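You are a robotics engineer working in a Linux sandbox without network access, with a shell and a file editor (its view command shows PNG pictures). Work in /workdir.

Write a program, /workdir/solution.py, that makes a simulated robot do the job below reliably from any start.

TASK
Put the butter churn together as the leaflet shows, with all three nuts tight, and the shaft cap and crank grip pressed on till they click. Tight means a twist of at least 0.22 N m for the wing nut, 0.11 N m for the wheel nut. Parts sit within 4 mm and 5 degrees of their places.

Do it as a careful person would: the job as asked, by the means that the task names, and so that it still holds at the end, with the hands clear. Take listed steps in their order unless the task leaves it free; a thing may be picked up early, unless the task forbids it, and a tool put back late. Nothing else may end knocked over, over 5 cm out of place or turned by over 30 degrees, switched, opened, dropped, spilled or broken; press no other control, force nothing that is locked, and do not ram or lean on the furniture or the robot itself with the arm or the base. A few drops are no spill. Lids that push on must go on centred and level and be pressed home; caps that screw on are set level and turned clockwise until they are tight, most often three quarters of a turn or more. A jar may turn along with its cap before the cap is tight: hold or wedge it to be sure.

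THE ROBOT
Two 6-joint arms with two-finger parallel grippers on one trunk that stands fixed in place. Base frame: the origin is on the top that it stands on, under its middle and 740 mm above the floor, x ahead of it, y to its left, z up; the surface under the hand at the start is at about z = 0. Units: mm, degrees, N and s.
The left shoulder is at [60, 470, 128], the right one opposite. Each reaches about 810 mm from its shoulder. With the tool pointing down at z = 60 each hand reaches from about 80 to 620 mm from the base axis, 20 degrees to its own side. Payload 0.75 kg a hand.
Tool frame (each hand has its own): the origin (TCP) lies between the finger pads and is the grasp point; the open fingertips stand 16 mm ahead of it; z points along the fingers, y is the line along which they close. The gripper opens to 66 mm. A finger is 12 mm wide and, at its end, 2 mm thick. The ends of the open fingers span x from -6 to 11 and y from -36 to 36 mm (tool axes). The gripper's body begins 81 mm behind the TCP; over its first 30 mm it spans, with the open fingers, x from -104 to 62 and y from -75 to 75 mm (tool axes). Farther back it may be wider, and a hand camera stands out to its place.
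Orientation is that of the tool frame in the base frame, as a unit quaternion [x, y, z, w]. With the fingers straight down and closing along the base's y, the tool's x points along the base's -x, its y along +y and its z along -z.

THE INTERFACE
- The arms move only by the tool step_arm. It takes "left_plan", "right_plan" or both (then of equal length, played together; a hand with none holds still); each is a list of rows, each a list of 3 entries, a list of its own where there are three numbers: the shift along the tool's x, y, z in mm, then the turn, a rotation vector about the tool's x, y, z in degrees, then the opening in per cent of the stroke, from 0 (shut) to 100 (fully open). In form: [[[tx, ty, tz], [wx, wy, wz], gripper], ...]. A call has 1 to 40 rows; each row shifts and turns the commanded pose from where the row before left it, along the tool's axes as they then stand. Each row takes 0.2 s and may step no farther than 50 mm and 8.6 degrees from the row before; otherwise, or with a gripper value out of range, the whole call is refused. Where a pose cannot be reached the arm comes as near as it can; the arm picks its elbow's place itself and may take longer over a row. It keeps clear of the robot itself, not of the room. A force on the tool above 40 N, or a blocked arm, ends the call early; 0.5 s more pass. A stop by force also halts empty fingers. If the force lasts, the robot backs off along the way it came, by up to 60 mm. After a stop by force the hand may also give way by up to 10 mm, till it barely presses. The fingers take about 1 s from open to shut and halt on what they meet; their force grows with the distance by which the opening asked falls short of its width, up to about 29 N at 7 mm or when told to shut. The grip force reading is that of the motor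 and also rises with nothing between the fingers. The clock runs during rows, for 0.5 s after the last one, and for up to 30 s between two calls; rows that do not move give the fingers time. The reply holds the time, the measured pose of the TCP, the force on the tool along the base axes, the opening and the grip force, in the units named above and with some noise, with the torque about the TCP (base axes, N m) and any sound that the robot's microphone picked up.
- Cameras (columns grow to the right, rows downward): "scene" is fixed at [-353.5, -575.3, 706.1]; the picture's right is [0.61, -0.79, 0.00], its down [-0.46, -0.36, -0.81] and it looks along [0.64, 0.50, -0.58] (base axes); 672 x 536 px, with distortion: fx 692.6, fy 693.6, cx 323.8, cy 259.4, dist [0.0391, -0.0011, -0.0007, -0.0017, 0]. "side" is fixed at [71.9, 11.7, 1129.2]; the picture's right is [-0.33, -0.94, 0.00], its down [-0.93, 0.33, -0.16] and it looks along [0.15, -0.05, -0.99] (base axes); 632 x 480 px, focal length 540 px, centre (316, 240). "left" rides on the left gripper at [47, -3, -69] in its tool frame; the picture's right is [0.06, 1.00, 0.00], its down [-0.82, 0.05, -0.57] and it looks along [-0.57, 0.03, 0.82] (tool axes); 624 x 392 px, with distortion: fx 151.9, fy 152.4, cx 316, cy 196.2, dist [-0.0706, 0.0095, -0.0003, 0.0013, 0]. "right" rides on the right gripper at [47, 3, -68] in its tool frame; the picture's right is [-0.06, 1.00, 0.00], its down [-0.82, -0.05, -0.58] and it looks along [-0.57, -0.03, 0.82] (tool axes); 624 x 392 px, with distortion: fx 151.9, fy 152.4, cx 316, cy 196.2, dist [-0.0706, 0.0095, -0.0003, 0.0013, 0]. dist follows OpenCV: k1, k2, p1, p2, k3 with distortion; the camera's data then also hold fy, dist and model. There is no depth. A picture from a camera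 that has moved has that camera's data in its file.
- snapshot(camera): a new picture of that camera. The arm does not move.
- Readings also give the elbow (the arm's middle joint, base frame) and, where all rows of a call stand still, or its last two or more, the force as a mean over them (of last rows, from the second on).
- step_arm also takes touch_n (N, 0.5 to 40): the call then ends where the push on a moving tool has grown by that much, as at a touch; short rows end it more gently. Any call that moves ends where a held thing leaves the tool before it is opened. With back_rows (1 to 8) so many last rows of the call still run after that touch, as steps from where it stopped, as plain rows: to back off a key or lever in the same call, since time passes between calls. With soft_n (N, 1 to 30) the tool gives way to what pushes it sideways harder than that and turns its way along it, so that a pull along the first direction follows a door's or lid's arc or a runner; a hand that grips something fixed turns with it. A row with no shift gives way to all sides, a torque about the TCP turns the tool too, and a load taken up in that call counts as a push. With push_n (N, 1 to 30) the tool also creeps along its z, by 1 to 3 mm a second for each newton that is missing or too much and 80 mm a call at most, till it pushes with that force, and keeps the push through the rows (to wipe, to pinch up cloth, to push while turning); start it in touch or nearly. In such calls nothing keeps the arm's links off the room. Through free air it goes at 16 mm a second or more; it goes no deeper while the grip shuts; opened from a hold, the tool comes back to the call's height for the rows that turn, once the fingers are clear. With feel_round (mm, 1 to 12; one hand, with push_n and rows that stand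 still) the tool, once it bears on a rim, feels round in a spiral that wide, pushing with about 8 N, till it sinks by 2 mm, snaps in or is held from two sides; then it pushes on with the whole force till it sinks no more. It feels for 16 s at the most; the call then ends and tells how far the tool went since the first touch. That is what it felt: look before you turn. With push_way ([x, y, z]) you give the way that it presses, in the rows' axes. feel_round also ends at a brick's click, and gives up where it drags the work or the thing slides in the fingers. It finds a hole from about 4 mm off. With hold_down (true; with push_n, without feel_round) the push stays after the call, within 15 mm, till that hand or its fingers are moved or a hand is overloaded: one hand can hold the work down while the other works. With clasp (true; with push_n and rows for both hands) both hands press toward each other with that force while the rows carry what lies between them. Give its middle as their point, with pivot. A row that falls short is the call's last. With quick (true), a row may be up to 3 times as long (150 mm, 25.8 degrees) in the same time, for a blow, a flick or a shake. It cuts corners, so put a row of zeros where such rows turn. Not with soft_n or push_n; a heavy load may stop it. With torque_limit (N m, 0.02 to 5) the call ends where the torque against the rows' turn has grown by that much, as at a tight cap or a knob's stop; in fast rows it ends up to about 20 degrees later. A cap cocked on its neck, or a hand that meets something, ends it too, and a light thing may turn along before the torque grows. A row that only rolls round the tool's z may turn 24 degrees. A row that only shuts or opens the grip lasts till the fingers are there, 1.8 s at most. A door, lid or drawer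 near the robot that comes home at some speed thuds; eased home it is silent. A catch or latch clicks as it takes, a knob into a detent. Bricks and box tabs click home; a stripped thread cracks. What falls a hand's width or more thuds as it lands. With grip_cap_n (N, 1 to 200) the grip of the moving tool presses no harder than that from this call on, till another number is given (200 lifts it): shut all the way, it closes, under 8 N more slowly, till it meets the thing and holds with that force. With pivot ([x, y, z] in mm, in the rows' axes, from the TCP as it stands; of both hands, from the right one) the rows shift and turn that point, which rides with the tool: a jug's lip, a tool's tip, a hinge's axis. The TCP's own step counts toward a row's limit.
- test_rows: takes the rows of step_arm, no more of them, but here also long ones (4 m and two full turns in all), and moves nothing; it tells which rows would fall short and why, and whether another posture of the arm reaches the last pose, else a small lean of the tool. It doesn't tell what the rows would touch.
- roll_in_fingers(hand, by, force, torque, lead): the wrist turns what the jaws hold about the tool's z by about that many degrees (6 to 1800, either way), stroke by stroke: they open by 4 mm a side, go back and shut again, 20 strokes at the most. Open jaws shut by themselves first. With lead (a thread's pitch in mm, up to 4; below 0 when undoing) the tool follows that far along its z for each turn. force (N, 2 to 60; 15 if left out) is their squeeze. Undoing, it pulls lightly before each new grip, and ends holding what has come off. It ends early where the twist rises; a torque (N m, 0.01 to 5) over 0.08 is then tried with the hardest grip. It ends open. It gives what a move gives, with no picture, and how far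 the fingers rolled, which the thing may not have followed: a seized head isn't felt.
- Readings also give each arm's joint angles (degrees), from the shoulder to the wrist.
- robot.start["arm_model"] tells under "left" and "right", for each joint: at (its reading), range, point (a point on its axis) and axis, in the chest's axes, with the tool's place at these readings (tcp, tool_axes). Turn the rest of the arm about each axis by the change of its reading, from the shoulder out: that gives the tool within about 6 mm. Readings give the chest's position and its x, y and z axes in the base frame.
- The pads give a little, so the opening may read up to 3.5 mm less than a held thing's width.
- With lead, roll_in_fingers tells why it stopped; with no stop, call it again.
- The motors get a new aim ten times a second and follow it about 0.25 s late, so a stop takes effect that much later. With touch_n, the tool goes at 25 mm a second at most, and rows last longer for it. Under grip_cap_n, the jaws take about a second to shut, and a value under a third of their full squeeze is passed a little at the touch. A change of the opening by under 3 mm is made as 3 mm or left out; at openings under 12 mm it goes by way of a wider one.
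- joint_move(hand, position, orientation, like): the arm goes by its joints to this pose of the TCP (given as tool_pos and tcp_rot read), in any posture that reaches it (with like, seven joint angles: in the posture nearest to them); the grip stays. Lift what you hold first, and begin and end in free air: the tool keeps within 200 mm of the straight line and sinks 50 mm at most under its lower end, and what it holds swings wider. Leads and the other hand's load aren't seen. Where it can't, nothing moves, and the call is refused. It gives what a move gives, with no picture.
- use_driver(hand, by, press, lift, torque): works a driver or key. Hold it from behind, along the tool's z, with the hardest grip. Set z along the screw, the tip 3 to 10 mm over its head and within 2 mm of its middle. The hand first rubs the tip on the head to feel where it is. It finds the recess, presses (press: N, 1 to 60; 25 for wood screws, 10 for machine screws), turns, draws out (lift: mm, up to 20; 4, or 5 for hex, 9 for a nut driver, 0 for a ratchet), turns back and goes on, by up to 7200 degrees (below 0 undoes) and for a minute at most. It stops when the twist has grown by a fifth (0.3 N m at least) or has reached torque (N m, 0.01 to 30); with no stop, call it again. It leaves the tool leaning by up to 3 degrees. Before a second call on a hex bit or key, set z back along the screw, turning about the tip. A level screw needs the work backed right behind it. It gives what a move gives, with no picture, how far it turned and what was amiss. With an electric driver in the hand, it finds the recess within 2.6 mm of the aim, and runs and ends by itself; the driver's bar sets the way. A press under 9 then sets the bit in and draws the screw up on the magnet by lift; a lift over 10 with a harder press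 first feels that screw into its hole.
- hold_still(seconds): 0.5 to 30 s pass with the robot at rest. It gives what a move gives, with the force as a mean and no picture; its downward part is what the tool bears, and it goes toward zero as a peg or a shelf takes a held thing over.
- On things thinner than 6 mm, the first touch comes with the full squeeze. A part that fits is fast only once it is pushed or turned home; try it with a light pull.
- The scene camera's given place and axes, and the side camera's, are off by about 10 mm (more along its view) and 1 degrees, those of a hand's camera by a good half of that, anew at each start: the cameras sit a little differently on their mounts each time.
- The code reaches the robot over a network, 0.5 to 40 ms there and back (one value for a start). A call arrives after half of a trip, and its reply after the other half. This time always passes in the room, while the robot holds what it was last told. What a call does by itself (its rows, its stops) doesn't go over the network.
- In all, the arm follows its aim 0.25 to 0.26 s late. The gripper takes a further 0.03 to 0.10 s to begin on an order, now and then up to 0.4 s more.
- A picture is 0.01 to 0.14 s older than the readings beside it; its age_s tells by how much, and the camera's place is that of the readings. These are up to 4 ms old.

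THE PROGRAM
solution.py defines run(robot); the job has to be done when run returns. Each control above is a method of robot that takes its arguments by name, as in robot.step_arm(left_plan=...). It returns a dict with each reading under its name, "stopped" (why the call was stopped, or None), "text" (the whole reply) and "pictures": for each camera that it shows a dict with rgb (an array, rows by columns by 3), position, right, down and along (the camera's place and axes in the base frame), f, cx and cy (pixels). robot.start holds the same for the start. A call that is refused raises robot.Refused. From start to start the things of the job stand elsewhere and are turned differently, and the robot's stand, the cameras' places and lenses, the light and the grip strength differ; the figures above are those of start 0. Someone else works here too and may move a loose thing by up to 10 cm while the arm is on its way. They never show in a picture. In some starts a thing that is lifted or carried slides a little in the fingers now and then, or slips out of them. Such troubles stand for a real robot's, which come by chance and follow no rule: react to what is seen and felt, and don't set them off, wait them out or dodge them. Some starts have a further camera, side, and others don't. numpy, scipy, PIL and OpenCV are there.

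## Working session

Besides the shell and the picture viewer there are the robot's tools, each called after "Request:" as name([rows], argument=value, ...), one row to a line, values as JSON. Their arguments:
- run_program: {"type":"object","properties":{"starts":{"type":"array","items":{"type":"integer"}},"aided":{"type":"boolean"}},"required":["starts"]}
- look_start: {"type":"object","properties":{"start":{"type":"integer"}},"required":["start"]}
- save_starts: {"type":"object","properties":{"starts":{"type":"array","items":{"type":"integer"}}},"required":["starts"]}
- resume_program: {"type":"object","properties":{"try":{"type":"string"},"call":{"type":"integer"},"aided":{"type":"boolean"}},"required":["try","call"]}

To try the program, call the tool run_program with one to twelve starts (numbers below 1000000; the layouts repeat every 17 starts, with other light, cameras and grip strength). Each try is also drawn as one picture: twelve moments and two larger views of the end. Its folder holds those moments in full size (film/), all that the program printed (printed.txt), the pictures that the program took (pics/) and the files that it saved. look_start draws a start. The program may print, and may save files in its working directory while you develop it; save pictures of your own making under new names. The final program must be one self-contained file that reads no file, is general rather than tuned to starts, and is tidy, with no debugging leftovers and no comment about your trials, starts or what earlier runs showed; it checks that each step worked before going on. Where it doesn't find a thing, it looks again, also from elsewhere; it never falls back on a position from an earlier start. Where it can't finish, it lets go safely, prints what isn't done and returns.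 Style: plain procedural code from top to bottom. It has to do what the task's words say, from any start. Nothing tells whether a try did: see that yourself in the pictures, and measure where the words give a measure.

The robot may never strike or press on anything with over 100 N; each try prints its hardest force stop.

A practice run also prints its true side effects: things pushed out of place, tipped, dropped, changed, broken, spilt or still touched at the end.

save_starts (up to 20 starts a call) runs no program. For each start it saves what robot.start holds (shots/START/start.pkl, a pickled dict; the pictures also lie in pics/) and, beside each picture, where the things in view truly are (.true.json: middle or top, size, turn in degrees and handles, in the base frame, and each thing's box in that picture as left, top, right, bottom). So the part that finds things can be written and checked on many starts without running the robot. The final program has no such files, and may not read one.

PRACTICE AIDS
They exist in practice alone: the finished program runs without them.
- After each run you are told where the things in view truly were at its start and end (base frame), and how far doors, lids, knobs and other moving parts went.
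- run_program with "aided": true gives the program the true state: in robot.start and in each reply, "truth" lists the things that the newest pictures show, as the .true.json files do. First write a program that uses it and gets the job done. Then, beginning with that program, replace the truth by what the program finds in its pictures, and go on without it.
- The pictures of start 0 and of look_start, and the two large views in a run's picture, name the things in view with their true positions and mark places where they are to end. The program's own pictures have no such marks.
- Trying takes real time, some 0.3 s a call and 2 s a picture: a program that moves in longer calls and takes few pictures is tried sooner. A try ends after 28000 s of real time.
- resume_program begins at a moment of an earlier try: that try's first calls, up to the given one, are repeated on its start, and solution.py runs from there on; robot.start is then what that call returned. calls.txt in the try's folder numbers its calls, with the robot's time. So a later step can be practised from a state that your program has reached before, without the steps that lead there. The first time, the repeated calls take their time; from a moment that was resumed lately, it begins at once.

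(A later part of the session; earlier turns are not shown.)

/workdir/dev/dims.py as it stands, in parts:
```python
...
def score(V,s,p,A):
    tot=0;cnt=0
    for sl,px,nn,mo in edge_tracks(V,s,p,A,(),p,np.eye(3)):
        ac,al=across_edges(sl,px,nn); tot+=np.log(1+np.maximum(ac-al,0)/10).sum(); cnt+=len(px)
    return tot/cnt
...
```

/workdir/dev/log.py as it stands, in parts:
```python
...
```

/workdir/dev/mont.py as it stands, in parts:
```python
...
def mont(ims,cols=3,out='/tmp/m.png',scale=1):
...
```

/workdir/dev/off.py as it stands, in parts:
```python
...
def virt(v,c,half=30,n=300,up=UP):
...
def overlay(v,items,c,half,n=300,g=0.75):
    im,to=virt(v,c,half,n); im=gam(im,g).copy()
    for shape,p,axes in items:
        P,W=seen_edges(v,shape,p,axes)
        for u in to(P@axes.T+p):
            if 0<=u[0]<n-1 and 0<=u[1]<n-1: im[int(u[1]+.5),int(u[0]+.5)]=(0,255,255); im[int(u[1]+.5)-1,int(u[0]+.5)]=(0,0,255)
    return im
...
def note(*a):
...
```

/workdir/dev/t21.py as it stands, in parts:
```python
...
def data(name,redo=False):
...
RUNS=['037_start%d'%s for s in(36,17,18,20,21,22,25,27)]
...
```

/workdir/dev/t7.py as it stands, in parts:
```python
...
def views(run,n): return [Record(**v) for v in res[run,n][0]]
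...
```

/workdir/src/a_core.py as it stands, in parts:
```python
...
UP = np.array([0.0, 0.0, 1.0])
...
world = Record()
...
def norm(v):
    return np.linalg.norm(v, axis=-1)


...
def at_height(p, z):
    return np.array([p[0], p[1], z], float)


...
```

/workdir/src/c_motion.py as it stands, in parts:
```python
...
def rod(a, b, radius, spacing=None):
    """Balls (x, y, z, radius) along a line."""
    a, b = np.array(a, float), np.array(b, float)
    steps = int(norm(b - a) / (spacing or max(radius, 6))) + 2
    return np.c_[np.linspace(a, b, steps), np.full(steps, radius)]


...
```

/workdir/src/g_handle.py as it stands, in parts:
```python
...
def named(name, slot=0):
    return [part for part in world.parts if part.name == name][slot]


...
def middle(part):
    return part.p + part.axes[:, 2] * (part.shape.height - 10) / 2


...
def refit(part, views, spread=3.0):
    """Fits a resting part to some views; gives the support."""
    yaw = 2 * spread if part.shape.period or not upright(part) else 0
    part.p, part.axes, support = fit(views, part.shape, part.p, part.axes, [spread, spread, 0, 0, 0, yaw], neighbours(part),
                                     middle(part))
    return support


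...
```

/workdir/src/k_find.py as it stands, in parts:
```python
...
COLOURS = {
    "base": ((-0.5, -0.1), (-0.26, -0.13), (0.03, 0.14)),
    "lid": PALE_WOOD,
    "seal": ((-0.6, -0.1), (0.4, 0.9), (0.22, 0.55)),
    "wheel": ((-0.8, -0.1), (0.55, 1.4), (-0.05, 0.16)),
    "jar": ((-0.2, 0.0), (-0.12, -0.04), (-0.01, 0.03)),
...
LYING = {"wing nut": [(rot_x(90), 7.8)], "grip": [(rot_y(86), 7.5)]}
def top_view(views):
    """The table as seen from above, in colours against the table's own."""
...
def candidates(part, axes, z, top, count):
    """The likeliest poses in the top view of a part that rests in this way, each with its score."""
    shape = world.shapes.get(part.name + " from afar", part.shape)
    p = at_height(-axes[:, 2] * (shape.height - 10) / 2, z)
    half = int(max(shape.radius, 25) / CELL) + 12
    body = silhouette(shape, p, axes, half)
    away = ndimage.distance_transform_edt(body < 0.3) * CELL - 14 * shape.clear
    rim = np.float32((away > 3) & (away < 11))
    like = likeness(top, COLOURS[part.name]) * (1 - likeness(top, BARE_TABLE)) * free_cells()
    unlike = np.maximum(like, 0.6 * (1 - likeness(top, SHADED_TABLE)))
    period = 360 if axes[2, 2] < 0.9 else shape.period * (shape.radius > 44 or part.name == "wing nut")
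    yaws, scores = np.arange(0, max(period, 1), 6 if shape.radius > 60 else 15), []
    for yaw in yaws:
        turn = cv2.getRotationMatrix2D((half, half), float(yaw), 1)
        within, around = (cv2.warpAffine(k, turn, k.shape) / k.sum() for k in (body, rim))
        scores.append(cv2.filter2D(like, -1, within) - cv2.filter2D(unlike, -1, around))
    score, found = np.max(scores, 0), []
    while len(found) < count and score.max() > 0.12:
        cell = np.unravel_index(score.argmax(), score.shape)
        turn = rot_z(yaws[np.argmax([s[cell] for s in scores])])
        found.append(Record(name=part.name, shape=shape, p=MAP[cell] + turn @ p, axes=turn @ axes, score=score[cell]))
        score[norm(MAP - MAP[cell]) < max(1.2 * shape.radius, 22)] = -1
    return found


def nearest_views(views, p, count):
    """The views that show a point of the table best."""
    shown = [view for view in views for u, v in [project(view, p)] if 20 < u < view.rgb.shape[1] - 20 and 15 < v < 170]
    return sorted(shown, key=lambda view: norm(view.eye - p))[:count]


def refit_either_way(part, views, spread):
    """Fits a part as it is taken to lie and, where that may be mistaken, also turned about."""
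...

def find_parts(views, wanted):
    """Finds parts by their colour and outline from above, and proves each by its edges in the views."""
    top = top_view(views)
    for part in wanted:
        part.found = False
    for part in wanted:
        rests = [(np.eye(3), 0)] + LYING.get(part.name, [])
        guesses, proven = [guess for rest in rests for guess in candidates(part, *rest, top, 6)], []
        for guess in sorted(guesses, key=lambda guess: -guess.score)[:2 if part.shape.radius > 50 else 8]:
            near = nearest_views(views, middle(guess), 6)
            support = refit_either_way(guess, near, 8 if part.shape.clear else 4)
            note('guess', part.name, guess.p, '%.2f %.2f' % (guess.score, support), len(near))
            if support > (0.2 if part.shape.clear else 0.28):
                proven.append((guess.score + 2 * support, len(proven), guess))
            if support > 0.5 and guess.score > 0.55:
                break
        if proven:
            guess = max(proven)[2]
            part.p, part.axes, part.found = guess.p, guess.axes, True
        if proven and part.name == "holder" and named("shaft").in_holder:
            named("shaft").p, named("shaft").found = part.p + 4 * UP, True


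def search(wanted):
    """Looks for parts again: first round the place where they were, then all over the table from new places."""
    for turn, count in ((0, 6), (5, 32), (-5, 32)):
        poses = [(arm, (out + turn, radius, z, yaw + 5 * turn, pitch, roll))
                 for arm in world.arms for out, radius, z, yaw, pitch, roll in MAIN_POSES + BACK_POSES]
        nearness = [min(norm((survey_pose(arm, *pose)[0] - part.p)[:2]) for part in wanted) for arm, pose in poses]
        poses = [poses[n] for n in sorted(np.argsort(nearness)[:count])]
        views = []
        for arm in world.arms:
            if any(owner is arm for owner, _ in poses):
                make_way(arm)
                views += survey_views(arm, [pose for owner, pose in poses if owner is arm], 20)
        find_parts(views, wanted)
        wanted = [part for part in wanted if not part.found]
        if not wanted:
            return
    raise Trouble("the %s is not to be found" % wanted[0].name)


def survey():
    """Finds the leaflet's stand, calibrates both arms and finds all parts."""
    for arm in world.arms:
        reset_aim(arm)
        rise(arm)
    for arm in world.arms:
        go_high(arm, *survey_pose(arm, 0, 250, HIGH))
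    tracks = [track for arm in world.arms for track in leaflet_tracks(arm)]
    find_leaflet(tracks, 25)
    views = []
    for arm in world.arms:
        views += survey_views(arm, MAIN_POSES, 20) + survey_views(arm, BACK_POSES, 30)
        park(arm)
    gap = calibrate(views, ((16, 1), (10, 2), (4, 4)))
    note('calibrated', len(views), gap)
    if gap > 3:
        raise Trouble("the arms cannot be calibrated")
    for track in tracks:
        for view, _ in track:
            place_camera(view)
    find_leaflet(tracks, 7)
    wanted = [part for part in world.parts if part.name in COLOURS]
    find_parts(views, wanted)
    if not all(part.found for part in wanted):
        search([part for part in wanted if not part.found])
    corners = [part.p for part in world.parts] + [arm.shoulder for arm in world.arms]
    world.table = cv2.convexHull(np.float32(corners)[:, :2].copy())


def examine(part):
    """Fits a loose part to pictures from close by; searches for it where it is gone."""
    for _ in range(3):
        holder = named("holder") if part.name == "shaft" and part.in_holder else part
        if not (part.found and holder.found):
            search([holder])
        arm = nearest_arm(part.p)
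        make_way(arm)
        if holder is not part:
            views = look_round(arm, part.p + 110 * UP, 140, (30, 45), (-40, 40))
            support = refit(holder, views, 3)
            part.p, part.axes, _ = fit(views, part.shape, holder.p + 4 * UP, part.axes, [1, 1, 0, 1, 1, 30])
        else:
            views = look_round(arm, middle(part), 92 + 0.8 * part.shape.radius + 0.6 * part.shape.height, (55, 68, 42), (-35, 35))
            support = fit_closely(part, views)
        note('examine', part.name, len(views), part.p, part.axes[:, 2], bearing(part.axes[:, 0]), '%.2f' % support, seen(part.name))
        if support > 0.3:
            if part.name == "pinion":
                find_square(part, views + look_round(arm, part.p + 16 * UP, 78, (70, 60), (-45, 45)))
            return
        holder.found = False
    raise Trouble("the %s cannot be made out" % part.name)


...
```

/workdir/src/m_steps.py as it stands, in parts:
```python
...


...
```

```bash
def clear_away(part, keep_off):
    """Sets a part down out of the way, within the working arm's reach if it can be."""
    examine(part)
    spots = free_spots(part, keep_off)
    plan = (plan_shifting(part, [spot for spot in spots if norm((spot - world.worker.shoulder)[:2]) < 550], lambda rest: True)
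            or plan_shifting(part, spots, lambda rest: True))
    if plan:
        shift_part(part, *plan)
    return bool(plan)


def place_base():
    """Draws the base to where one arm can work on it from above, clearing its way first."""
    base = named("base")
    for _ in range(16):
        examine(base)
        world.worker, (arm, length), poses, blocking = plan_drawing(base)
        if not poses:
            return
        way = [np.array([np.r_[p + axes @ [x, 0, 0], 85] for p, axes, _ in poses for x in (-45, 45)] + [np.r_[poses[-1][0], 135]])]
        while blocking:
            cleared = next((part for part in blocking if clear_away(part, way)), None)
            if cleared is None:
                break
            blocking = [part for part in blocking if part is not cleared]
        pull_base(arm, base, length if length < 110 else 80)
    raise Trouble("the base cannot be brought within reach")


def clear_round_churn():
    """Moves away the parts that no hand could get at once the churn stands."""
    base = named("base")
    stand_ins = [Record(**{**vars(named(name)), "p": base.p + z * UP, "axes": rot_z(lid_yaw()), "found": True})
                 for name, z in (("jar", 10), ("lid", 125))]
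    stand_ins.append(Record(**{**vars(named("wheel")), "p": stand_ins[1].p + stand_ins[1].axes @ [0, AXLE, 26]}))
    for part in sorted(world.parts, key=lambda part: -norm(part.p - base.p)):
        if part.name in GRIPS and part.name not in ("jar", "shaft") and norm(part.p - base.p) < 220:
            others = [other for other in world.parts if other.name in ("base", "holder") or other is part]
            everything, world.parts = world.parts, others + stand_ins
            pitches = (0, 15, -15) if upright(part) else (39, -39)
            takes = [grasp for arm in world.arms for grasp in ranked_grasps(arm, part, pitches)
                     if set_down_poses(part, grasp, base.p)[0][1][2, 2] > 0.9]
            world.parts = everything
            if not takes:
                note('cramped', part.name)
                clear_away(part, [np.array([np.r_[base.p, 140]])])
E
cat > src/h_seat.py <<'E'


# ---------------------------------------------------------------- putting a part in its place

# Where each part belongs: the part that it sits on, its place in that one's axes (one for each of its kind), and how
# far above its place it first meets something.
PLACES = {
    "jar": ("base", [(0, 0, 10)], 5.5),
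    "shaft": ("jar", [(0, 0, 6.5)], 25),
    "paddle": ("shaft", [(0, 0, 29.5), (0, 0, 59.5)], None),
    "seal": ("jar", [(0, 0, 101)], 11),
    "lid": ("base", [(0, 0, 125)], 23),
    "wing nut": ("lid", [(STUD, 0, 14), (-STUD, 0, 14)], 12),
    "cork": ("lid", [(0, CORK_HOLE, 3)], 11),
    "pinion": ("shaft", [(0, 0, 134.5)], None),
    "cap": ("shaft", [(0, 0, 151.5)], None),
    "spacer": ("lid", [(0, AXLE, 14)], 41),
    "wheel": ("lid", [(0, AXLE, 26)], 29),
    "wheel nut": ("lid", [(0, AXLE, 47)], 12),
    "grip": ("wheel", [(CRANK, 0, 12)], 15),
}
SHAFT_LENGTH = 158
NUTS = ("wing nut", "wheel nut")


def lid_yaw():
    """The lid's turn on the studs that has its axle on the far side."""
    axes = named("base").axes
    return bearing(axes[:, 0]) + 180 * (axes[0, 1] < 0)


def seat_of(part):
    """Where a part belongs as the churn stands now: its place, the mouth where it starts on, and the turns that fit."""
    host, places, entry = PLACES[part.name]
    host, shaft = named(host), named("shaft")
    p = host.p + host.axes @ places[part.slot]
    mouth = shaft.p + SHAFT_LENGTH * shaft.axes[:, 2] if entry is None or part.name == "lid" else p + entry * UP
    if part.name == "lid":
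        yaws = [lid_yaw(), lid_yaw() + 180]
    elif part.name in ("paddle", "pinion"):
        yaws = bearing(shaft.axes[:, 0]) + np.arange(0, 360, 90)
    elif part.name == "wheel":
        pinion = named("pinion")
        line = bearing(p - pinion.p)
        tooth = wrap(bearing(pinion.axes[:, 0]) + 18 - line, 36)
        yaws = line - tooth * 10 / 32 + 11.25 * np.array([8, -8, 6, -6, 4, -4, 2, -2, 0])
    else:
        yaws = range(0, 360, 15)
    return Record(p=p, mouth=mouth, turns=[rot_z(yaw) for yaw in yaws])


def best_turn(arm, part, grasp, seat, balls):
    """The cost and the axes of the handiest turn in which a grasp can bring the part to its seat, or None."""
    lowest = at_height(seat.p, release_level(part, seat))
    rise = max(seat.mouth[2] + 15 - lowest[2], grasp.rise + 10, 125 * (part.name == "shaft"))
    costs = [strain_of_pose(arm, *holding_pose(grasp, lowest, axes), rise, grasp.opening, balls, 0.5) for axes in seat.turns]
    extra = 100 if part.name == "lid" else 1.5 if part.name == "wheel" else 0
    return min(((cost + extra * n, n, axes) for n, (cost, axes) in enumerate(zip(costs, seat.turns)) if cost is not None), default=None)


def release_level(part, seat):
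    """The paddles slide the last of their way down the shaft by themselves."""
    return max(seat.p[2], 94) if part.name == "paddle" else seat.p[2]


def plan_fitting(arm, part, seat):
    """A grasp that suits both ends of the part's way: its cost, the arm and the grasp; or None."""
    pitches = (0,) if part.name in NUTS else PITCHES + (40,) * (part.name == "shaft")
    balls, best = things(but=part), None
    for grasp in ranked_grasps(arm, part, pitches):
        if best and best[0] < grasp.cost + 2:
            break
        turn = None if part.name == "paddle" and grasp.in_hand[0] < 0 else best_turn(arm, part, grasp, seat, balls)
        if turn and (best is None or turn[0] + grasp.cost < best[0]):
            best = turn[0] + grasp.cost, arm, grasp
    return best


def fetch(part, seat):
    """Takes the part with the hand that can best put it on; first brings it within reach, or stands it up, if need be."""
    for _ in range(4):
        examine(part)
        plans = [plan for arm in world.arms for plan in [upright(part) and plan_fitting(arm, part, seat)] if plan]
        if plans:
            _, arm, grasp = min(plans, key=lambda plan: plan[0])
            take(arm, part, grasp)
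            return arm
        spots = free_spots(part, [np.array([np.r_[named("base").p, 110]])])
        handy = [spot for spot in spots if norm((spot - world.worker.shoulder)[:2]) < 560]
        plan = (plan_shifting(part, handy, lambda rest: not upright(rest) or plan_fitting(world.worker, rest, seat))
                or plan_shifting(part, sorted(spots, key=lambda spot: norm(spot - world.worker.shoulder)), lambda rest: True))
        if not plan:
            break
        shift_part(part, *plan)
    raise Trouble("the %s cannot be taken" % part.name)


def gauge(view, parts):
    """How far a view shows fitted parts from where they are taken to be."""
    tracks = [track for part in parts for track in edge_tracks([view], part.shape, part.p, part.axes,
                                                               neighbours(part), part.p, np.eye(3))]
    total, stiffness = np.zeros(3), np.array([0.5, 0.5, 8.0])
    for reach in (3, 2, 2) if tracks else ():
        shifted = [(slopes, pixels + motion[:, :, :3] @ total, normals, motion) for slopes, pixels, normals, motion in tracks]
        misfit, weight, change = edge_misfits(shifted, reach)
        a, step = change[:, :3], np.zeros(3)
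        for _ in range(3):
            w = weight / (1 + ((misfit - a @ step) / 0.6) ** 2) / 1.5 ** 2
            step = np.linalg.solve(a.T @ (a * w[:, None]) + np.diag(stiffness), a.T @ (w * misfit) - total * stiffness)
        total += step
    return at_height(total, 0)


def landmarks(part):
    """The fitted parts by which a part is lined up with its mouth."""
    names = {"jar": ["base"], "shaft": ["jar"], "paddle": ["shaft"], "seal": ["jar", "base"], "lid": ["base", "seal"],
             "wing nut": ["lid", "base"], "pinion": ["lid", "shaft"], "cap": ["lid", "pinion", "shaft"],
             "wheel nut": ["lid", "wheel"], "grip": ["lid", "wheel"]}.get(part.name, ["lid"])
    return [named(name) for name in names]


def lower_to(arm, z, step=4.0):
    shift(arm, (z - arm.held.p[2]) * UP, step=step)
    carry_along(arm)


def feel_for_mouth(arm):
    """Lets the held part feel round for the mouth that it stands on."""
    take_readings(world.robot.step_arm(**{arm.name + "_plan": [[[0, 0, 0], [0, 0, 0], 0]] * 3}, push_n=5, feel_round=3,
                                       push_way=(-arm.axes[2]).tolist()))
    arm.aim = arm.q.copy()
    note('felt', world.reply["stopped"], world.reply["text"][-300:])
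    check_hold(arm)
    carry_along(arm)


def start_on(arm, part, seat, axes):
    """Lines the held part up over its mouth by sight and lowers it till it has entered."""
    hover = seat.mouth + 5 * UP
    travel(arm, *holding_pose(part, hover + 10 * UP, axes))
    for attempt in range(4):
        settle(arm, *holding_pose(part, hover, axes), 1.5, part.in_hand, tries=2)
        view = look(arm)
        measure_hold(arm, view)
        if part.name == "jar" and refit(Record(**vars(named("base")), stands_for=named("base")), [view], 1) < 0.2:
            raise Trouble("the base is not where it was")
        off = gauge(view, landmarks(part))
        miss = settle(arm, *holding_pose(part, hover + off, axes), 0.45, part.in_hand)
        carry_along(arm)
        note('gauge', off, 'miss', miss, seen(part.name))
        entered = max(seat.mouth[2] - 3, seat.p[2] + 1.5 + 1.5 * (part.name == "cap"))
        lower_to(arm, max(seat.mouth[2] - 7, seat.p[2] - 3))
        note('entered', part.p - seat.mouth, arm.force)
        if part.p[2] > entered and attempt > 0:
            feel_for_mouth(arm)
            note('after feeling', part.p - seat.mouth, arm.force)
        if part.p[2] < entered:
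            return
        relax(arm)
        move_to(arm, arm.p + 12 * UP)
    raise Trouble("the %s does not go on" % part.name)


def line_lid_up(arm, lid, seat, axes):
    """With the lid on the shaft, brings its holes over the studs."""
    lower_to(arm, seat.p[2] + PLACES["lid"][2] + 5)
    view = look(arm)
    measure_hold(arm, view)
    shift(arm, at_height(seat.p + gauge(view, [named("base")]) - lid.p, 0), rot_vector(axes @ lid.axes.T) * UP)
    carry_along(arm)


def put_on(arm, part, seat):
    """Brings the held part down into its place, as far as it will go; the hand keeps hold of it."""
    turn = best_turn(arm, part, part.grasp, seat, things(but=part))
    if turn is None:
        raise Trouble("the %s cannot be brought to its place" % part.name)
    axes = turn[2]
    if part.name in NUTS:
        axes = rot_z(joints_for(arm, *holding_pose(part, seat.p, axes))[5] + 150) @ axes
    start_on(arm, part, seat, axes)
    if part.name == "lid":
        line_lid_up(arm, part, seat, axes)
    if part.name not in NUTS:
        lower_to(arm, release_level(part, seat) - 3, 6)
    note('down', part.p - seat.p, arm.force)
E
cat > src/i_screw.py <<'E'


# ---------------------------------------------------------------- screwing and pressing

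# For each nut: the thread's pitch, and the twist in N m, beyond the wrist's own friction, at which it is left.
THREADS = {"wing nut": (1.25, 0.45), "wheel nut": (1.0, 0.2)}


def wind(arm, nut, angle, pitch, pace, **options):
    """Takes the hand clockwise round the nut's axis, pace degrees a row, sinking by pitch a turn; gives the angle made."""
    count, roll = int(abs(angle) / pace) + 1, arm.q[5]
    joints = np.array([joints_for(arm, *holding_pose(nut.grasp, sunk(nut, pitch * a / 360), rot_z(-a) @ nut.axes))
                       for a in np.linspace(0, angle, count + 1)])
    joints[:, 5] = np.unwrap(joints[:, 5], period=360)
    stopped = drive(arm, arm.aim + joints[1:] - joints[0], still=1, **options)
    return arm.q[5] - roll, stopped


def sunk(nut, by):
    return at_height(nut.p, max(nut.p[2] - by, nut.floor))


def turn_nut(arm, nut, angle, pace, **options):
    pitch = THREADS[nut.name][0]
    made, stopped = wind(arm, nut, angle, pitch, pace, **options)
    nut.p, nut.axes = sunk(nut, pitch * made / 360), rot_z(-made) @ nut.axes
    return made, stopped


def close_on_nut(arm, nut):
    """Lines the open fingers up with a nut on its thread, by sight, and shuts them on it."""
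    nut.p, nut.axes, support = fit([look(arm)], nut.shape, nut.p, nut.axes, [2, 2, 0.2, 0, 0, min(nut.shape.period / 3, 35)])
    nut.p = sunk(nut, 0)
    p, axes = holding_pose(nut.grasp, nut.p, nut.axes)
    for _ in range(3):
        turn = rot_vector(axes @ arm.axes.T)
        if norm(p - arm.p) < 1.7 and norm(turn) < 4:
            break
        shift(arm, p - arm.p, turn, still=int(norm(turn) > 8))
    set_fingers(arm, 0)
    note('afresh', arm.opening, '%.1f' % arm.q[5], (nut.p - arm.p) @ arm.axes, '%.2f' % support, nut.p, seen(nut.name))
    if arm.opening < nut.grasp.width - 8:
        leave_nut(arm, nut)
        raise Trouble("the %s is not on its thread" % nut.name)


def grip_afresh(arm, nut):
    set_fingers(arm, 2 * nut.shape.radius + 7)
    back = (arm.q[5] + 150) // nut.shape.period * nut.shape.period
    wind(arm, nut, -back, 0, 7)
    nut.axes = rot_z(back) @ nut.axes
    close_on_nut(arm, nut)


def twist(arm):
    return world.reply[arm.name + "_moment"][2]


def screw(arm, nut, most):
    """Turns a nut on by so many degrees at most; tells whether it has become tight."""
    tight = THREADS[nut.name][1]
    total, idle = 0, [0.14]
    while total < most - 10:
        if arm.q[5] > 110:
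            grip_afresh(arm, nut)
        pace = 7 if nut.p[2] > nut.floor + 2 else 4.8
        made, stopped = turn_nut(arm, nut, min(150 - arm.q[5], most - total), pace, torque_limit=0.5 * tight)
        total += max(made, 10)
        note('stroke %.0f' % total, stopped, twist(arm))
        if not stopped:
            idle.append(twist(arm))
            continue
        for _ in range(30):
            if arm.q[5] > 160:
                grip_afresh(arm, nut)
            total += turn_nut(arm, nut, 4, 4)[0]
            note('  ', twist(arm), arm.opening)
            if twist(arm) > np.median(idle) + tight:
                return True
    return False


def reach_for_nut(nut):
    """Shuts the fingers of a hand on a nut that is on its thread; gives the arm."""
    choices = [(arm is not world.worker, joints_for(arm, grasp.p, grasp.axes)[5], arm, grasp)
               for arm in world.arms for grasp in ranked_grasps(arm, nut, [0])]
    if not choices:
        raise Trouble("the %s cannot be reached" % nut.name)
    _, _, arm, nut.grasp = min(choices, key=lambda choice: choice[:2])
    make_way(arm)
    set_fingers(arm, 2 * nut.shape.radius + 7)
    travel(arm, nut.grasp.p + 30 * UP, nut.grasp.axes)
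    move_to(arm, nut.grasp.p, nut.grasp.axes, 8)
    close_on_nut(arm, nut)
    return arm


def leave_nut(arm, nut):
    relax(arm)
    set_fingers(arm, 2 * nut.shape.radius + 7)
    move_to(arm, arm.p + 40 * UP)


def poise(at, opening, yaws):
    """The handiest arm and pose with the fingertips at a point of the churn."""
    balls = things()
    poses = [(arm, at - axes @ [PAD, 0, 16], axes, pitch) for arm in world.arms for pitch in (0, 10, 20) for yaw in yaws
             for axes in [facing(yaw, pitch)]]
    costs = [strain_of_pose(arm, p + 14 * UP, axes, 14, opening, balls, -5) for arm, p, axes, _ in poses]
    costs = [(cost + 2 * pitch + 20 * (arm is not world.worker) + 0.1 * norm(rot_vector(axes @ arm.axes.T)), n)
             for n, (cost, (arm, _, axes, pitch)) in enumerate(zip(costs, poses)) if cost is not None]
    if not costs:
        raise Trouble("the top of the churn cannot be reached")
    arm, p, axes, _ = poses[min(costs)[1]]
    make_way(arm)
    set_fingers(arm, opening)
    travel(arm, p + 22 * UP, axes)
    return arm, p, axes


def press(part, force):
    """Presses down on a part's top with the shut fingertips, harder and harder till it clicks."""
    top, clicks = part.p + part.axes[:, 2] * (part.shape.height - 10), world.clicks
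    arm, p, axes = poise(top, 0, range(0, 360, 15))
    settle(arm, p + 7 * UP, axes, 0.8, tries=4)
    shift(arm, -8 * UP)
    for _ in range(force // 4):
        if world.clicks > clicks or drive(arm, [arm.aim + strain(arm, -4 * UP, top)], still=2):
            break
        note('press', arm.p - p, arm.force, world.clicks)
    relax(arm)
    move_to(arm, p + 25 * UP, axes, 8)


def rock_wheel(wheel):
    """Nudges the crank pin to and fro, so that the wheel's teeth drop in between the pinion's."""
    pin = wheel.p + wheel.axes @ [CRANK, 0, 19]
    out = bearing(pin - wheel.p)
    arm, p, axes = poise(pin, 14, (out, out + 180))
    settle(arm, p + 14 * UP, axes, 1.0, tries=3)
    shift(arm, p - arm.p)
    for side in (1, -1, 0):
        move_to(arm, p + polar(13 * side, out + 90), axes, 1.5)
    move_to(arm, p + 25 * UP, axes, 8)
E
cat > src/m_steps.py <<'E'


# ---------------------------------------------------------------- the steps of the leaflet

ORDER = ("jar", "shaft", "paddle", "paddle", "seal", "lid", "wing nut", "wing nut", "cork", "pinion", "cap", "spacer",
         "wheel", "wheel nut", "grip")


def look_at_churn(part):
    """Looks at the churn round a part's place and brings the poses of all fitted parts up to date; gives the views."""
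    base, shaft, lid, pinion, wheel = (named(name) for name in ("base", "shaft", "lid", "pinion", "wheel"))
    arm = world.worker
    make_way(arm)
    if part.name == "jar":
        views = look_round(arm, base.p + 60 * UP, 200, (52, 65), (-45, 45))
    else:
        target = at_height((base.p + seat_of(part).p) / 2, 160 if lid.fitted else 130)
        views = look_round(arm, target, 105 if lid.fitted else 120, (32, 45), (-70, 0, 70))
    host = lid if lid.fitted else base
    p, axes = host.p, host.axes
    support = refit(host, views, 3)
    if support < 0.3:
        support = refit(host, views, 10)
    note('churn', host.name, len(views), host.p - p, rot_vector(host.axes @ axes.T)[2], '%.2f' % support)
    if support < 0.25:
        host.p, host.axes = p, axes
        if not named("jar").fitted:
            place_base()
        raise Trouble("the churn is not where it was")
    for other in world.parts:
        if other.fitted and other is not host:
            other.p, other.axes = host.p + host.axes @ axes.T @ (other.p - p), host.axes @ axes.T @ other.axes
    if shaft.fitted and not named("cap").fitted:
        shaft.p, shaft.axes, support = fit(views, shaft.shape, shaft.p, shaft.axes, [0.7, 0.7, 0, 1, 1, 30], neighbours(shaft))
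        note('shaft', shaft.p - base.p, shaft.axes[:, 2], bearing(shaft.axes[:, 0]), '%.2f' % support, seen('shaft'))
    if pinion.fitted and not wheel.fitted:
        pinion.p, pinion.axes, support = fit(views, pinion.shape, pinion.p, pinion.axes, [0.5, 0.5, 0, 0, 0, 12], neighbours(pinion))
        note('pinion', bearing(pinion.axes[:, 0]), '%.2f' % support, seen('pinion'))
    if wheel.fitted:
        fit_closely(wheel, views)
    return views


def is_seated(part):
    """Looks at a part that was let go on the churn; tells whether it sits in its place, and keeps its pose if not."""
    let_go_at, part.found = part.p[2], False
    views = look_at_churn(part)
    seat = seat_of(part)
    shape = world.shapes.get(part.name + " from afar", part.shape) if part.name != "pinion" else part.shape
    yaw, above = bearing(part.axes[:, 0]), max(let_go_at - seat.p[2], 6)
    turn = {"lid": 2, "wheel": 12, "paddle": 25, "pinion": 12, "shaft": 30, "wing nut": 40}.get(part.name, 0)
    others = neighbours(Record(p=seat.p, stands_for=part))
    home = fit(views, shape, seat.p, rot_z(yaw), [1.5, 1.5, 0.7, 1, 1, turn], others)
    high = fit(views, shape, seat.p + (above / 2 + 2) * UP, rot_z(yaw), [2, 2, above / 3, 4, 4, turn], others)
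    part.p, part.axes, support = high if high[2] > home[2] + 0.04 else home
    off, tilt = part.p - seat.p, np.arccos(min(part.axes[2, 2], 1)) / DEG
    note('seated?', part.name, 'home', home[0] - seat.p, '%.2f' % home[2], 'high', high[0] - seat.p, '%.2f' % high[2], 'tilt %.1f' % tilt, seen(part.name))
    part.found = support > 0.15
    if not part.found:
        raise Trouble("the %s is not on the churn" % part.name)
    seated = norm(off[:2]) < 3.5 and off[2] < 2.2 and tilt < 4
    if seated:
        part.p = at_height(part.p, seat.p[2])
    if part.name != "shaft":
        part.axes = rot_z(bearing(part.axes[:, 0]))
    return seated


def tighten(nut, arm=None):
    arm = arm or reach_for_nut(nut)
    tight = screw(arm, nut, 360 * (nut.p[2] - nut.floor + 3) / THREADS[nut.name][0])
    leave_nut(arm, nut)
    if not tight:
        raise Trouble("the %s does not become tight" % nut.name)


def screw_on(arm, nut, seat):
    """Screws the held nut down. The first wing nut stops short, so that it does not lever the lid up."""
    arm.held = None
    nut.p, nut.axes, nut.floor = at_height(nut.p, min(nut.p[2], seat.p[2] + 7)), rot_z(bearing(nut.axes[:, 0])), seat.p[2]
    if nut.name == "wing nut" and nut.slot == 0:
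        screw(arm, nut, 1900)
        leave_nut(arm, nut)
    else:
        tighten(nut, arm)


def fit_part(part):
    """One try at a step of the leaflet."""
    arm = next((arm for arm in world.arms if arm.held is part), None)
    if not world.churn_seen:
        look_at_churn(part)
    world.churn_seen = False
    seat, clicks = seat_of(part), world.clicks
    arm = arm or fetch(part, seat)
    put_on(arm, part, seat)
    if part.name in NUTS:
        screw_on(arm, part, seat)
    else:
        let_go(arm)
    if part.name in ("cork", "cap", "grip"):
        part.p, part.axes = at_height(part.p, max(part.p[2], seat.p[2])), np.eye(3)
        for force in (24, 36)[:1 if part.name == "cork" else 2]:
            if part.name == "cork" or world.clicks == clicks:
                press(part, force)
    seated = is_seated(part)
    for _ in range(3 if part.name == "wheel" else 0):
        if not seated:
            rock_wheel(part)
            seated = is_seated(part)
    if not seated:
        raise Trouble("the %s does not sit in its place" % part.name)
    if part.name in ("cap", "grip") and world.clicks == clicks:
        raise Trouble("the %s has not clicked" % part.name)
    part.fitted = world.churn_seen = True


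def keep_trying(action, *arguments):
    """Does a step, and starts it again from where things are when something goes amiss."""
    for left in range(5, -1, -1):
        try:
            return action(*arguments)
        except Trouble as trouble:
            note('TROUBLE', trouble)
            if not left:
                raise
            print("Trying again:", trouble)


def make_parts():
    world.shapes, world.worker, world.churn_seen = make_shapes(), None, False
    world.parts = [Record(name=name, slot=slot, shape=world.shapes[name], p=np.zeros(3), axes=np.eye(3), found=False,
                          fitted=False, in_holder=name == "shaft")
                   for name in list(COLOURS) + ["shaft"] for slot in range(max(ORDER.count(name), 1))]


def prepare():
    place_base()
    clear_round_churn()
    named("base").fitted = True


def steps():
    """The job as a list of what is to be done: its name, the function and its arguments."""
    todo = [("finding the parts", survey), ("placing the base", prepare)]
    for n, name in enumerate(ORDER):
        part = named(name, ORDER[:n].count(name))
        todo.append(("the " + name, fit_part, part))
        if name == "wing nut" and part.slot == 1:
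            todo.append(("tightening the first wing nut", tighten, named(name)))
    return todo
E
cat > dev/m30.py <<'E'
STOP=globals().get('STOP',99)
def run(robot):
    first=0
    if STATE: restore(robot); first=world.step
    else: set_up(Spy(robot)); make_parts()
    try:
        for k,(name,*job) in list(enumerate(steps()))[first:STOP]:
            world.step=k
            if k>first: checkpoint('s%d'%k)
            note('=====',k,name,'clock %.0f cpu %.0f'%(world.reply['clock'],_time.process_time()))
            if k==0: job[0](); note([(p.name,p.p,p.found) for p in world.parts])
            else: keep_trying(*job)
        world.step=k+1; checkpoint('s%d'%(k+1))
        for arm in world.arms: park(arm)
        print('DONE clock %.0f cpu %.0f real %.0f'%(world.reply['clock'],_time.process_time(),_time.time()-T0))
    except Exception as e:
        note(traceback.format_exc()); print('FAILED',k,name,repr(e)[:200])
    finally: dump()
E
python3 - <<'E'
s=open('/workdir/dev/log.py').read()
s=s.replace("print('[cp %s call","note('[cp %s call")
s=s.replace('''def look(arm):
    v=_look(arm); v.snap=SNAPS[0]; return v''','''TRUTH={}
def look(arm):
    r=world.robot.snapshot(camera=arm.name); v=make_view(arm,r["pictures"][arm.name]); v.snap=SNAPS[0]
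    new={}
    for t in r.get('truth') or []: new.setdefault(NAMES.get(t['name']),[]).append(t)
    for k,ts in new.items(): TRUTH[k]=(SNAPS[0],ts)
    return v
def seen(name):
    if name not in TRUTH: return '<no truth>'
    n,ts=TRUTH[name]; out=[]; b=TRUTH.get('base',(0,[None]))[1][0]
    for t in ts:
        c=np.array(t['centre'],float); rel=b and name!='base' and t['foot_top_z'][0]>8
        if rel: c=(c-b['centre'])@rot_z(b['yaw'])
        out.append('%s(%.0f,%.0f) z%s y%s t%s'%('rel' if rel else 'at',c[0],c[1],t['foot_top_z'][0],t['yaw'],t['tilt']))
    return '<%s%s>'%('; '.join(out),'' if n==SNAPS[0] else ' old%d'%(SNAPS[0]-n))
_find_parts=find_parts
def find_parts(views,wanted):
    for v in views: keepview('find',v)
    return _find_parts(views,wanted)''')
s=s.replace("VERBOSE=True\ndef note(*a): print('  ',*a)","VERBOSE=False\nNOTES=open('notes.txt','w')\ndef note(*a): print('%d|%d'%(CALLS[0],SNAPS[0]),*[round(float(x),2) if isinstance(x,(float,np.floating)) else x for x in a],file=NOTES,flush=True)")
s=s.replace("d={k:v for k,v in vars(world).items() if k not in('robot','shapes','views')}","d={k:v for k,v in vars(world).items() if k not in('robot','shapes','views')}")
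open('/workdir/dev/log.py','w').write(s)
s=open('/workdir/dev/off.py').read()
s+='''
QUIET=[False]
def note(*a):
    if not QUIET[0]: print('  ',*a)
def seen(n): return ''
def cp(prefix,tag):
    "load a checkpoint into world"
    f=glob.glob(f'/workdir/runs/{prefix}*/cp_{tag}.pkl')[0]; n,d=pickle.load(open(f,'rb')); vars(world).update(d); world.shapes=make_shapes()
    for p in world.parts: p.shape=world.shapes[p.name]
'''
open('/workdir/dev/off.py','w').write(s)
E
./build.sh dev/m30.py; cd dev; cat > t28.py <<'E'
from t21 import *
QUIET[0]=True
for r in RUNS:
    d,V,T,cal=data(r); V=[v for v in V if v.tag!='low']; make_parts()
    x0=[c for n,c,y in T if n=='shaft'][0][0]+110
    world.leaflet_balls=np.vstack([rod((x0+0.5*z+10,-220,z),(x0+0.5*z+10,280,z),20) for z in range(0,301,25)])
    if r.endswith('36'): world.leaflet_balls=np.vstack([rod((200+.38*z,150+.32*z,z),(490+.38*z,-190+.32*z,z),20) for z in range(0,301,25)])
    t=time.time(); find_parts(V,[p for p in world.parts if p.name in COLOURS]); t=time.time()-t; out=[]
    for p in world.parts:
        e=min((norm((middle(p)-c)[:2]),wrap(bearing(p.axes[:,0])-y,p.shape.period or 360)) for n,c,y in T if n==p.name.replace('holder','shaft'))
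        out.append('%s %s%.0f%s'%(p.name[:5],'' if p.found else 'MISSING ',e[0],'/%.0f'%e[1] if p.name in('base','lid','wheel','paddle','wing nut','grip') else ''))
    print(r,'%.0fs'%t,', '.join(out))
    if not all(p.found for p in world.parts): continue
    QUIET[0]=False; t=time.time(); plan_drawing(named('base')); QUIET[0]=True
E
python3 t28.py
```

```text
037_start36 18s base 1/-0, lid 6/-0, seal 5, wheel 6/2, jar 2, paddl 5/-0, paddl 5/-1, holde 5, grip 1/179, cork 0, pinio 1, wing  3/-1, wing  4/0, space 2, cap 1, wheel MISSING 391, shaft 5
037_start17 20s base 3/-1, lid 9/-1, seal 2, wheel 3/-4, jar 5, paddl 7/-1, paddl MISSING 467/-36, holde 7, grip 5/179, cork 5, pinio 9, wing  10/-1, wing  9/0, space 8, cap 1, wheel 9, shaft 7
037_start18 20s base 5/1, lid 6/0, seal 5, wheel 8/2, jar 4, paddl 6/0, paddl 3/1, holde 6, grip 7/-180, cork 5, pinio 7, wing  15/1, wing  8/-0, space 10, cap 6, wheel 9, shaft 6
   plans [('left', 0.0, 0, 0, []), ('left', 1.1, 30, 6, []), ('left', 1.5, 60, 12, []), ('left', 3.3, 90, 17, ['jar'])]
037_start20 21s base 2/-0, lid 1/-0, seal 2, wheel 4/-2, jar 2, paddl 2/1, paddl 1/1, holde 0, grip 3/179, cork 3, pinio 3, wing  1/1, wing  6/7, space 2, cap 2, wheel 3, shaft 0
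   plans [('left', 2.2, 100, 10, ['jar']), ('left', 3.2, 30, 15, ['jar']), ('left', 4.5, 60, 20, ['jar', 'grip']), ('right', 4.8, 150, 15, ['lid', 'grip'])]
037_start21 22s base 5/-0, lid 2/-0, seal 8, wheel 2/-0, jar 6, paddl 7/-1, paddl 8/-0, holde 6, grip 6/179, cork 5, pinio 3, wing  4/-0, wing  3/-0, space 4, cap 7, wheel MISSING 427, shaft 6
037_start22 18s base 7/1, lid 4/0, seal 5, wheel 8/3, jar 6, paddl 5/1, paddl 3/-0, holde 4, grip 7/-180, cork 6, pinio 9, wing  10/1, wing  12/1, space 9, cap 6, wheel MISSING 451, shaft 4
037_start25 18s base 2/-0, lid 6/0, seal 2, wheel 3/-1, jar 2, paddl 1/-0, paddl 1/-0, holde 3, grip 3/-180, cork 3, pinio 4, wing  2/-2, wing  5/-1, space 3, cap 3, wheel 6, shaft 3
   plans [('left', 3.3, 120, 12, ['seal', 'jar']), ('right', 3.8, 40, 4, ['wheel']), ('left', 5.4, 30, 18, ['seal', 'wheel', 'jar']), ('right', 5.5, 30, 10, ['wheel', 'grip'])]
037_start27 18s base 2/1, lid 6/-0, seal 1, wheel 4/1, jar 2, paddl 3/0, paddl 2/-0, holde 3, grip 2/-179, cork 3, pinio 2, wing  4/0, wing  2/-2, space 2, cap 3, wheel MISSING 508, shaft 3
```

```bash
cd /workdir/dev; cat > t29.py <<'E'
from t21 import *
ims=[]
for r in RUNS:
    d,V,T,cal=data(r); V=[v for v in V if v.tag!='low']; make_parts(); QUIET[0]=True
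    x0=[c for n,c,y in T if n=='shaft'][0][0]+110
    world.leaflet_balls=np.vstack([rod((x0+0.5*z+10,-220,z),(x0+0.5*z+10,280,z),20) for z in range(0,301,25)])
    if r.endswith('36'): world.leaflet_balls=np.vstack([rod((200+.38*z,150+.32*z,z),(490+.38*z,-190+.32*z,z),20) for z in range(0,301,25)])
    find_parts(V,[p for p in world.parts if p.name in COLOURS and p.name!='wheel nut'])
    c=[c for n,c,y in T if n=='wheel nut'][0]; n=named('wheel nut'); top=top_view(V)
    out=[]
    for g in candidates(n,np.eye(3),0,top,12):
        e=norm((g.p-c)[:2]); s=refit(g,nearest_views(V,g.p,6),4); out.append('%.2f/%.2f%s'%(g.score,s,'*%.0f'%e if e<25 else ''))
    g=Record(name='wheel nut',shape=world.shapes['wheel nut from afar'],p=at_height(c,0),axes=np.eye(3)); N=nearest_views(V,c,6); s=refit(g,N,8)
    print(r,' '.join(out),'| true %.2f'%s,g.p-c)
    ims+=[overlay(v,[(g.shape,g.p,g.axes)],g.p+10*UP,30,130) for v in N[:4]]+[virt(v,g.p+10*UP,30,130)[0] for v in N[:2]]
mont(ims,12)
E
python3 t29.py
```

```text
037_start36 0.77/0.02 0.62/0.10*19 0.60/0.09 0.59/-0.01 0.55/0.17 0.53/-0.01 0.53/0.15 0.50/-0.01 0.49/0.03 0.49/0.10 0.48/0.19 0.47/0.01 | true 0.47 [ -0.66  -1.96 -11.  ]
037_start17 0.62/0.32*18 0.59/0.07 0.58/0.00 0.55/0.01 0.52/0.62*5 0.50/0.01 0.47/0.07 0.47/0.07 0.46/0.11 0.45/0.06 0.44/0.24 0.43/0.22 | true 0.60 [ -8.57  -2.9  -11.  ]
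037_start18 0.66/0.03 0.63/0.43*12 0.58/0.11 0.58/0.44*25 0.57/0.05 0.53/0.11 0.50/0.13 0.50/0.06 0.48/0.03 0.45/0.07 0.45/0.07 0.43/0.08 | true 0.43 [  5.48   6.94 -11.  ]
037_start20 0.66/0.10 0.64/0.15*18 0.61/0.05 0.51/0.00 0.51/0.04 0.47/0.35*13 0.46/0.03 0.44/0.07 0.44/0.07 0.44/0.02 0.44/0.02 0.44/0.01 | true 0.34 [  2.55  -0.41 -11.  ]
037_start21 0.70/0.19*22 0.62/-0.01 0.59/0.02 0.52/0.05 0.49/0.06 0.47/0.05 0.47/0.08 0.46/0.02 0.43/0.07 0.41/0.03 0.40/0.02 0.39/0.06 | true 0.35 [  4.4   -3.77 -11.  ]
037_start22 0.82/0.03 0.63/0.15*20 0.59/0.00 0.59/0.06 0.52/0.04 0.47/0.01 0.47/0.11 0.47/0.04 0.47/0.14 0.46/-0.01 0.43/0.03 0.43/0.05 | true 0.34 [  7.07   2.43 -11.  ]
037_start25 0.57/0.00 0.54/0.32*11 0.50/0.10 0.49/0.03 0.48/0.28*14 0.48/0.02 0.46/0.17 0.44/0.02 0.44/-0.02 0.42/0.02 0.42/0.04 0.41/0.02 | true 0.33 [ -4.47   0.95 -11.  ]
037_start27 0.72/0.22*14 0.59/0.02 0.53/0.05 0.52/0.01 0.51/0.04 0.50/0.05 0.49/0.02 0.49/0.08 0.49/0.12 0.48/0.11 0.46/0.03 0.45/-0.03 | true 0.24 [  1.46   3.79 -11.  ]
```

View /tmp/m.png

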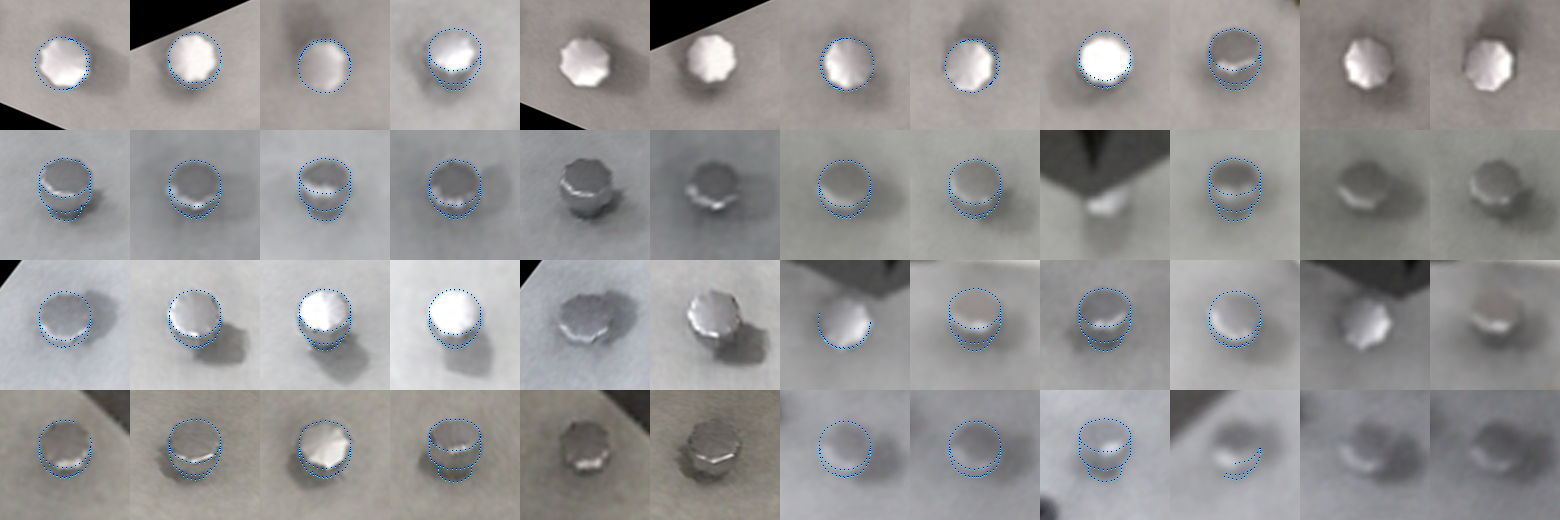

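```bash
cd /workdir; python3 - <<'E'
s=open('src/k_find.py').read()
old=s[s.index("def find_parts"):s.index("def search")]
new='''def find_parts(views, wanted):
    """Finds parts by their colour and outline from above, and proves each by its edges in the views."""
    top = top_view(views)
    for part in wanted:
        part.found = False
    for part in wanted:
        rests = [(np.eye(3), 0)] + LYING.get(part.name, [])
        guesses, proven = [guess for rest in rests for guess in candidates(part, *rest, top, 8)], []
        for guess in sorted(guesses, key=lambda guess: -guess.score)[:3 if part.shape.radius > 50 else 8]:
            near = nearest_views(views, middle(guess), 6)
            guess.support = refit_either_way(guess, near, {"jar": 8, "paddle": 9, "wheel nut": 14}.get(part.name, 4))
            merit = guess.score + 2.5 * guess.support - 0.4 * sum(norm(guess.p - p) < 15 for p in part.looked_at)
            note('guess', part.name, guess.p, '%.2f %.2f' % (guess.score, guess.support), len(near))
            if guess.support > 0.2:
                proven.append((merit, len(proven), guess))
            if merit > 1.8:
                break
        if proven:
            guess = max(proven)[2]
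            part.p, part.axes, part.support, part.found = guess.p, guess.axes, guess.support, True
        if proven and part.name == "holder" and named("shaft").in_holder:
            named("shaft").p, named("shaft").found = part.p + 4 * UP, True


'''
s=s.replace(old,new)
s=s.replace('''    corners = [part.p''','''    for part in wanted:
        if part.support < 0.35:
            examine(part)
    corners = [part.p''')
s=s.replace("        holder.found = False\n","        holder.found = False\n        holder.looked_at.append(holder.p)\n")
s=s.replace("while len(found) < count and score.max() > 0.12","while len(found) < count and score.max() > 0.05")
open('src/k_find.py','w').write(s)
s=open('src/m_steps.py').read()
s=s.replace("fitted=False, in_holder","fitted=False, looked_at=[], in_holder")
open('src/m_steps.py','w').write(s)
E
cd dev; sed -i 's/out.append(.%s %s%.0f%s.%(p.name\[:5\],/out.append("%s(%.0f) %s%.0f%s"%(p.name[:5],100*getattr(p,"support",0),/' t28.py; python3 t28.py
```

```text
037_start36 16s base(61) 1/-0, lid(75) 6/-0, seal(87) 5, wheel(56) 6/2, jar(41) 2, paddl(60) 5/-0, paddl(49) 5/-1, holde(49) 5, grip(75) 1/179, cork(60) 0, pinio(49) 1, wing (52) 3/-1, wing (46) 4/0, space(70) 2, cap(54) 1, wheel(42) 2, shaft(0) 5
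   plans [('right', 1.8, 0, 0, []), ('right', np.float64(5.1), 60, 7, []), ('right', np.float64(5.2), 30, 4, []), ('right', np.float64(6.8), 90, 10, [])]
037_start17 16s base(61) 3/-1, lid(70) 9/-1, seal(92) 2, wheel(39) 3/-4, jar(40) 5, paddl(52) 7/-1, paddl(0) MISSING 467/-36, holde(52) 7, grip(77) 5/179, cork(66) 5, pinio(59) 9, wing (45) 9/0, wing (48) 10/-1, space(67) 8, cap(64) 1, wheel(58) 8, shaft(0) 7
037_start18 16s base(62) 5/1, lid(76) 6/0, seal(92) 5, wheel(62) 8/2, jar(43) 4, paddl(63) 6/0, paddl(62) 3/1, holde(59) 6, grip(75) 7/-180, cork(74) 5, pinio(62) 7, wing (46) 8/-0, wing (54) 15/1, space(72) 10, cap(66) 6, wheel(45) 9, shaft(0) 6
   plans [('left', 0.0, 0, 0, []), ('left', 1.1, 30, 6, []), ('left', 1.5, 60, 12, []), ('left', 3.3, 90, 17, ['jar'])]
037_start20 20s base(61) 2/-0, lid(69) 1/-0, seal(87) 2, wheel(53) 4/-2, jar(41) 2, paddl(59) 2/1, paddl(48) 1/1, holde(55) 0, grip(75) 3/179, cork(66) 3, pinio(62) 3, wing (41) 1/1, wing (35) 6/7, space(67) 2, cap(48) 2, wheel(34) 3, shaft(0) 0
   plans [('left', 2.2, 100, 10, ['jar']), ('left', 3.2, 30, 15, ['jar']), ('left', 4.5, 60, 20, ['jar', 'grip']), ('right', 4.8, 150, 15, ['lid', 'grip'])]
037_start21 17s base(58) 5/-0, lid(74) 2/-0, seal(82) 8, wheel(48) 2/-0, jar(38) 6, paddl(58) 7/-1, paddl(60) 8/-0, holde(53) 6, grip(68) 6/179, cork(64) 5, pinio(61) 3, wing (47) 4/-0, wing (49) 3/-0, space(72) 4, cap(37) 7, wheel(35) 6, shaft(0) 6
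   plans [('left', 0.0, 0, 0, []), ('left', 1.1, 30, 6, []), ('left', 1.4, 60, 11, []), ('left', 2.8, 90, 17, ['lid'])]
037_start22 16s base(59) 7/1, lid(69) 4/0, seal(87) 5, wheel(60) 8/3, jar(36) 6, paddl(53) 5/1, paddl(58) 3/-0, holde(54) 4, grip(78) 7/-180, cork(67) 6, pinio(55) 9, wing (53) 10/1, wing (47) 12/1, space(71) 9, cap(58) 6, wheel(42) 345, shaft(0) 4
   plans [('left', 0.5, 70, 7, []), ('left', 1.5, 30, 12, []), ('left', 1.9, 60, 18, []), ('left', 4.2, 90, 23, ['grip', 'wing nut'])]
037_start25 16s base(56) 2/-0, lid(71) 6/0, seal(88) 2, wheel(38) 3/-1, jar(36) 2, paddl(62) 1/-0, paddl(57) 1/-0, holde(48) 3, grip(77) 3/-180, cork(62) 3, pinio(48) 4, wing (48) 2/-2, wing (51) 5/-1, space(69) 3, cap(62) 3, wheel(55) 319, shaft(0) 3
   plans [('left', 3.3, 120, 12, ['seal', 'jar']), ('right', 3.8, 40, 4, ['wheel']), ('left', 5.4, 30, 18, ['seal', 'wheel', 'jar']), ('right', 5.5, 30, 10, ['wheel', 'grip'])]
037_start27 22s base(51) 2/1, lid(66) 6/-0, seal(83) 1, wheel(52) 4/1, jar(29) 2, paddl(52) 3/0, paddl(48) 2/-0, holde(50) 3, grip(69) 2/-179, cork(59) 3, pinio(53) 2, wing (41) 4/0, wing (30) 2/-2, space(54) 2, cap(59) 3, wheel(23) 7, shaft(0) 3
   plans [('left', 0.1, 20, 2, []), ('left', 2.2, 30, 8, ['wing nut']), ('left', 2.6, 60, 13, ['wing nut']), ('left', 4.0, 90, 19, ['cork', 'wing nut'])]
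```

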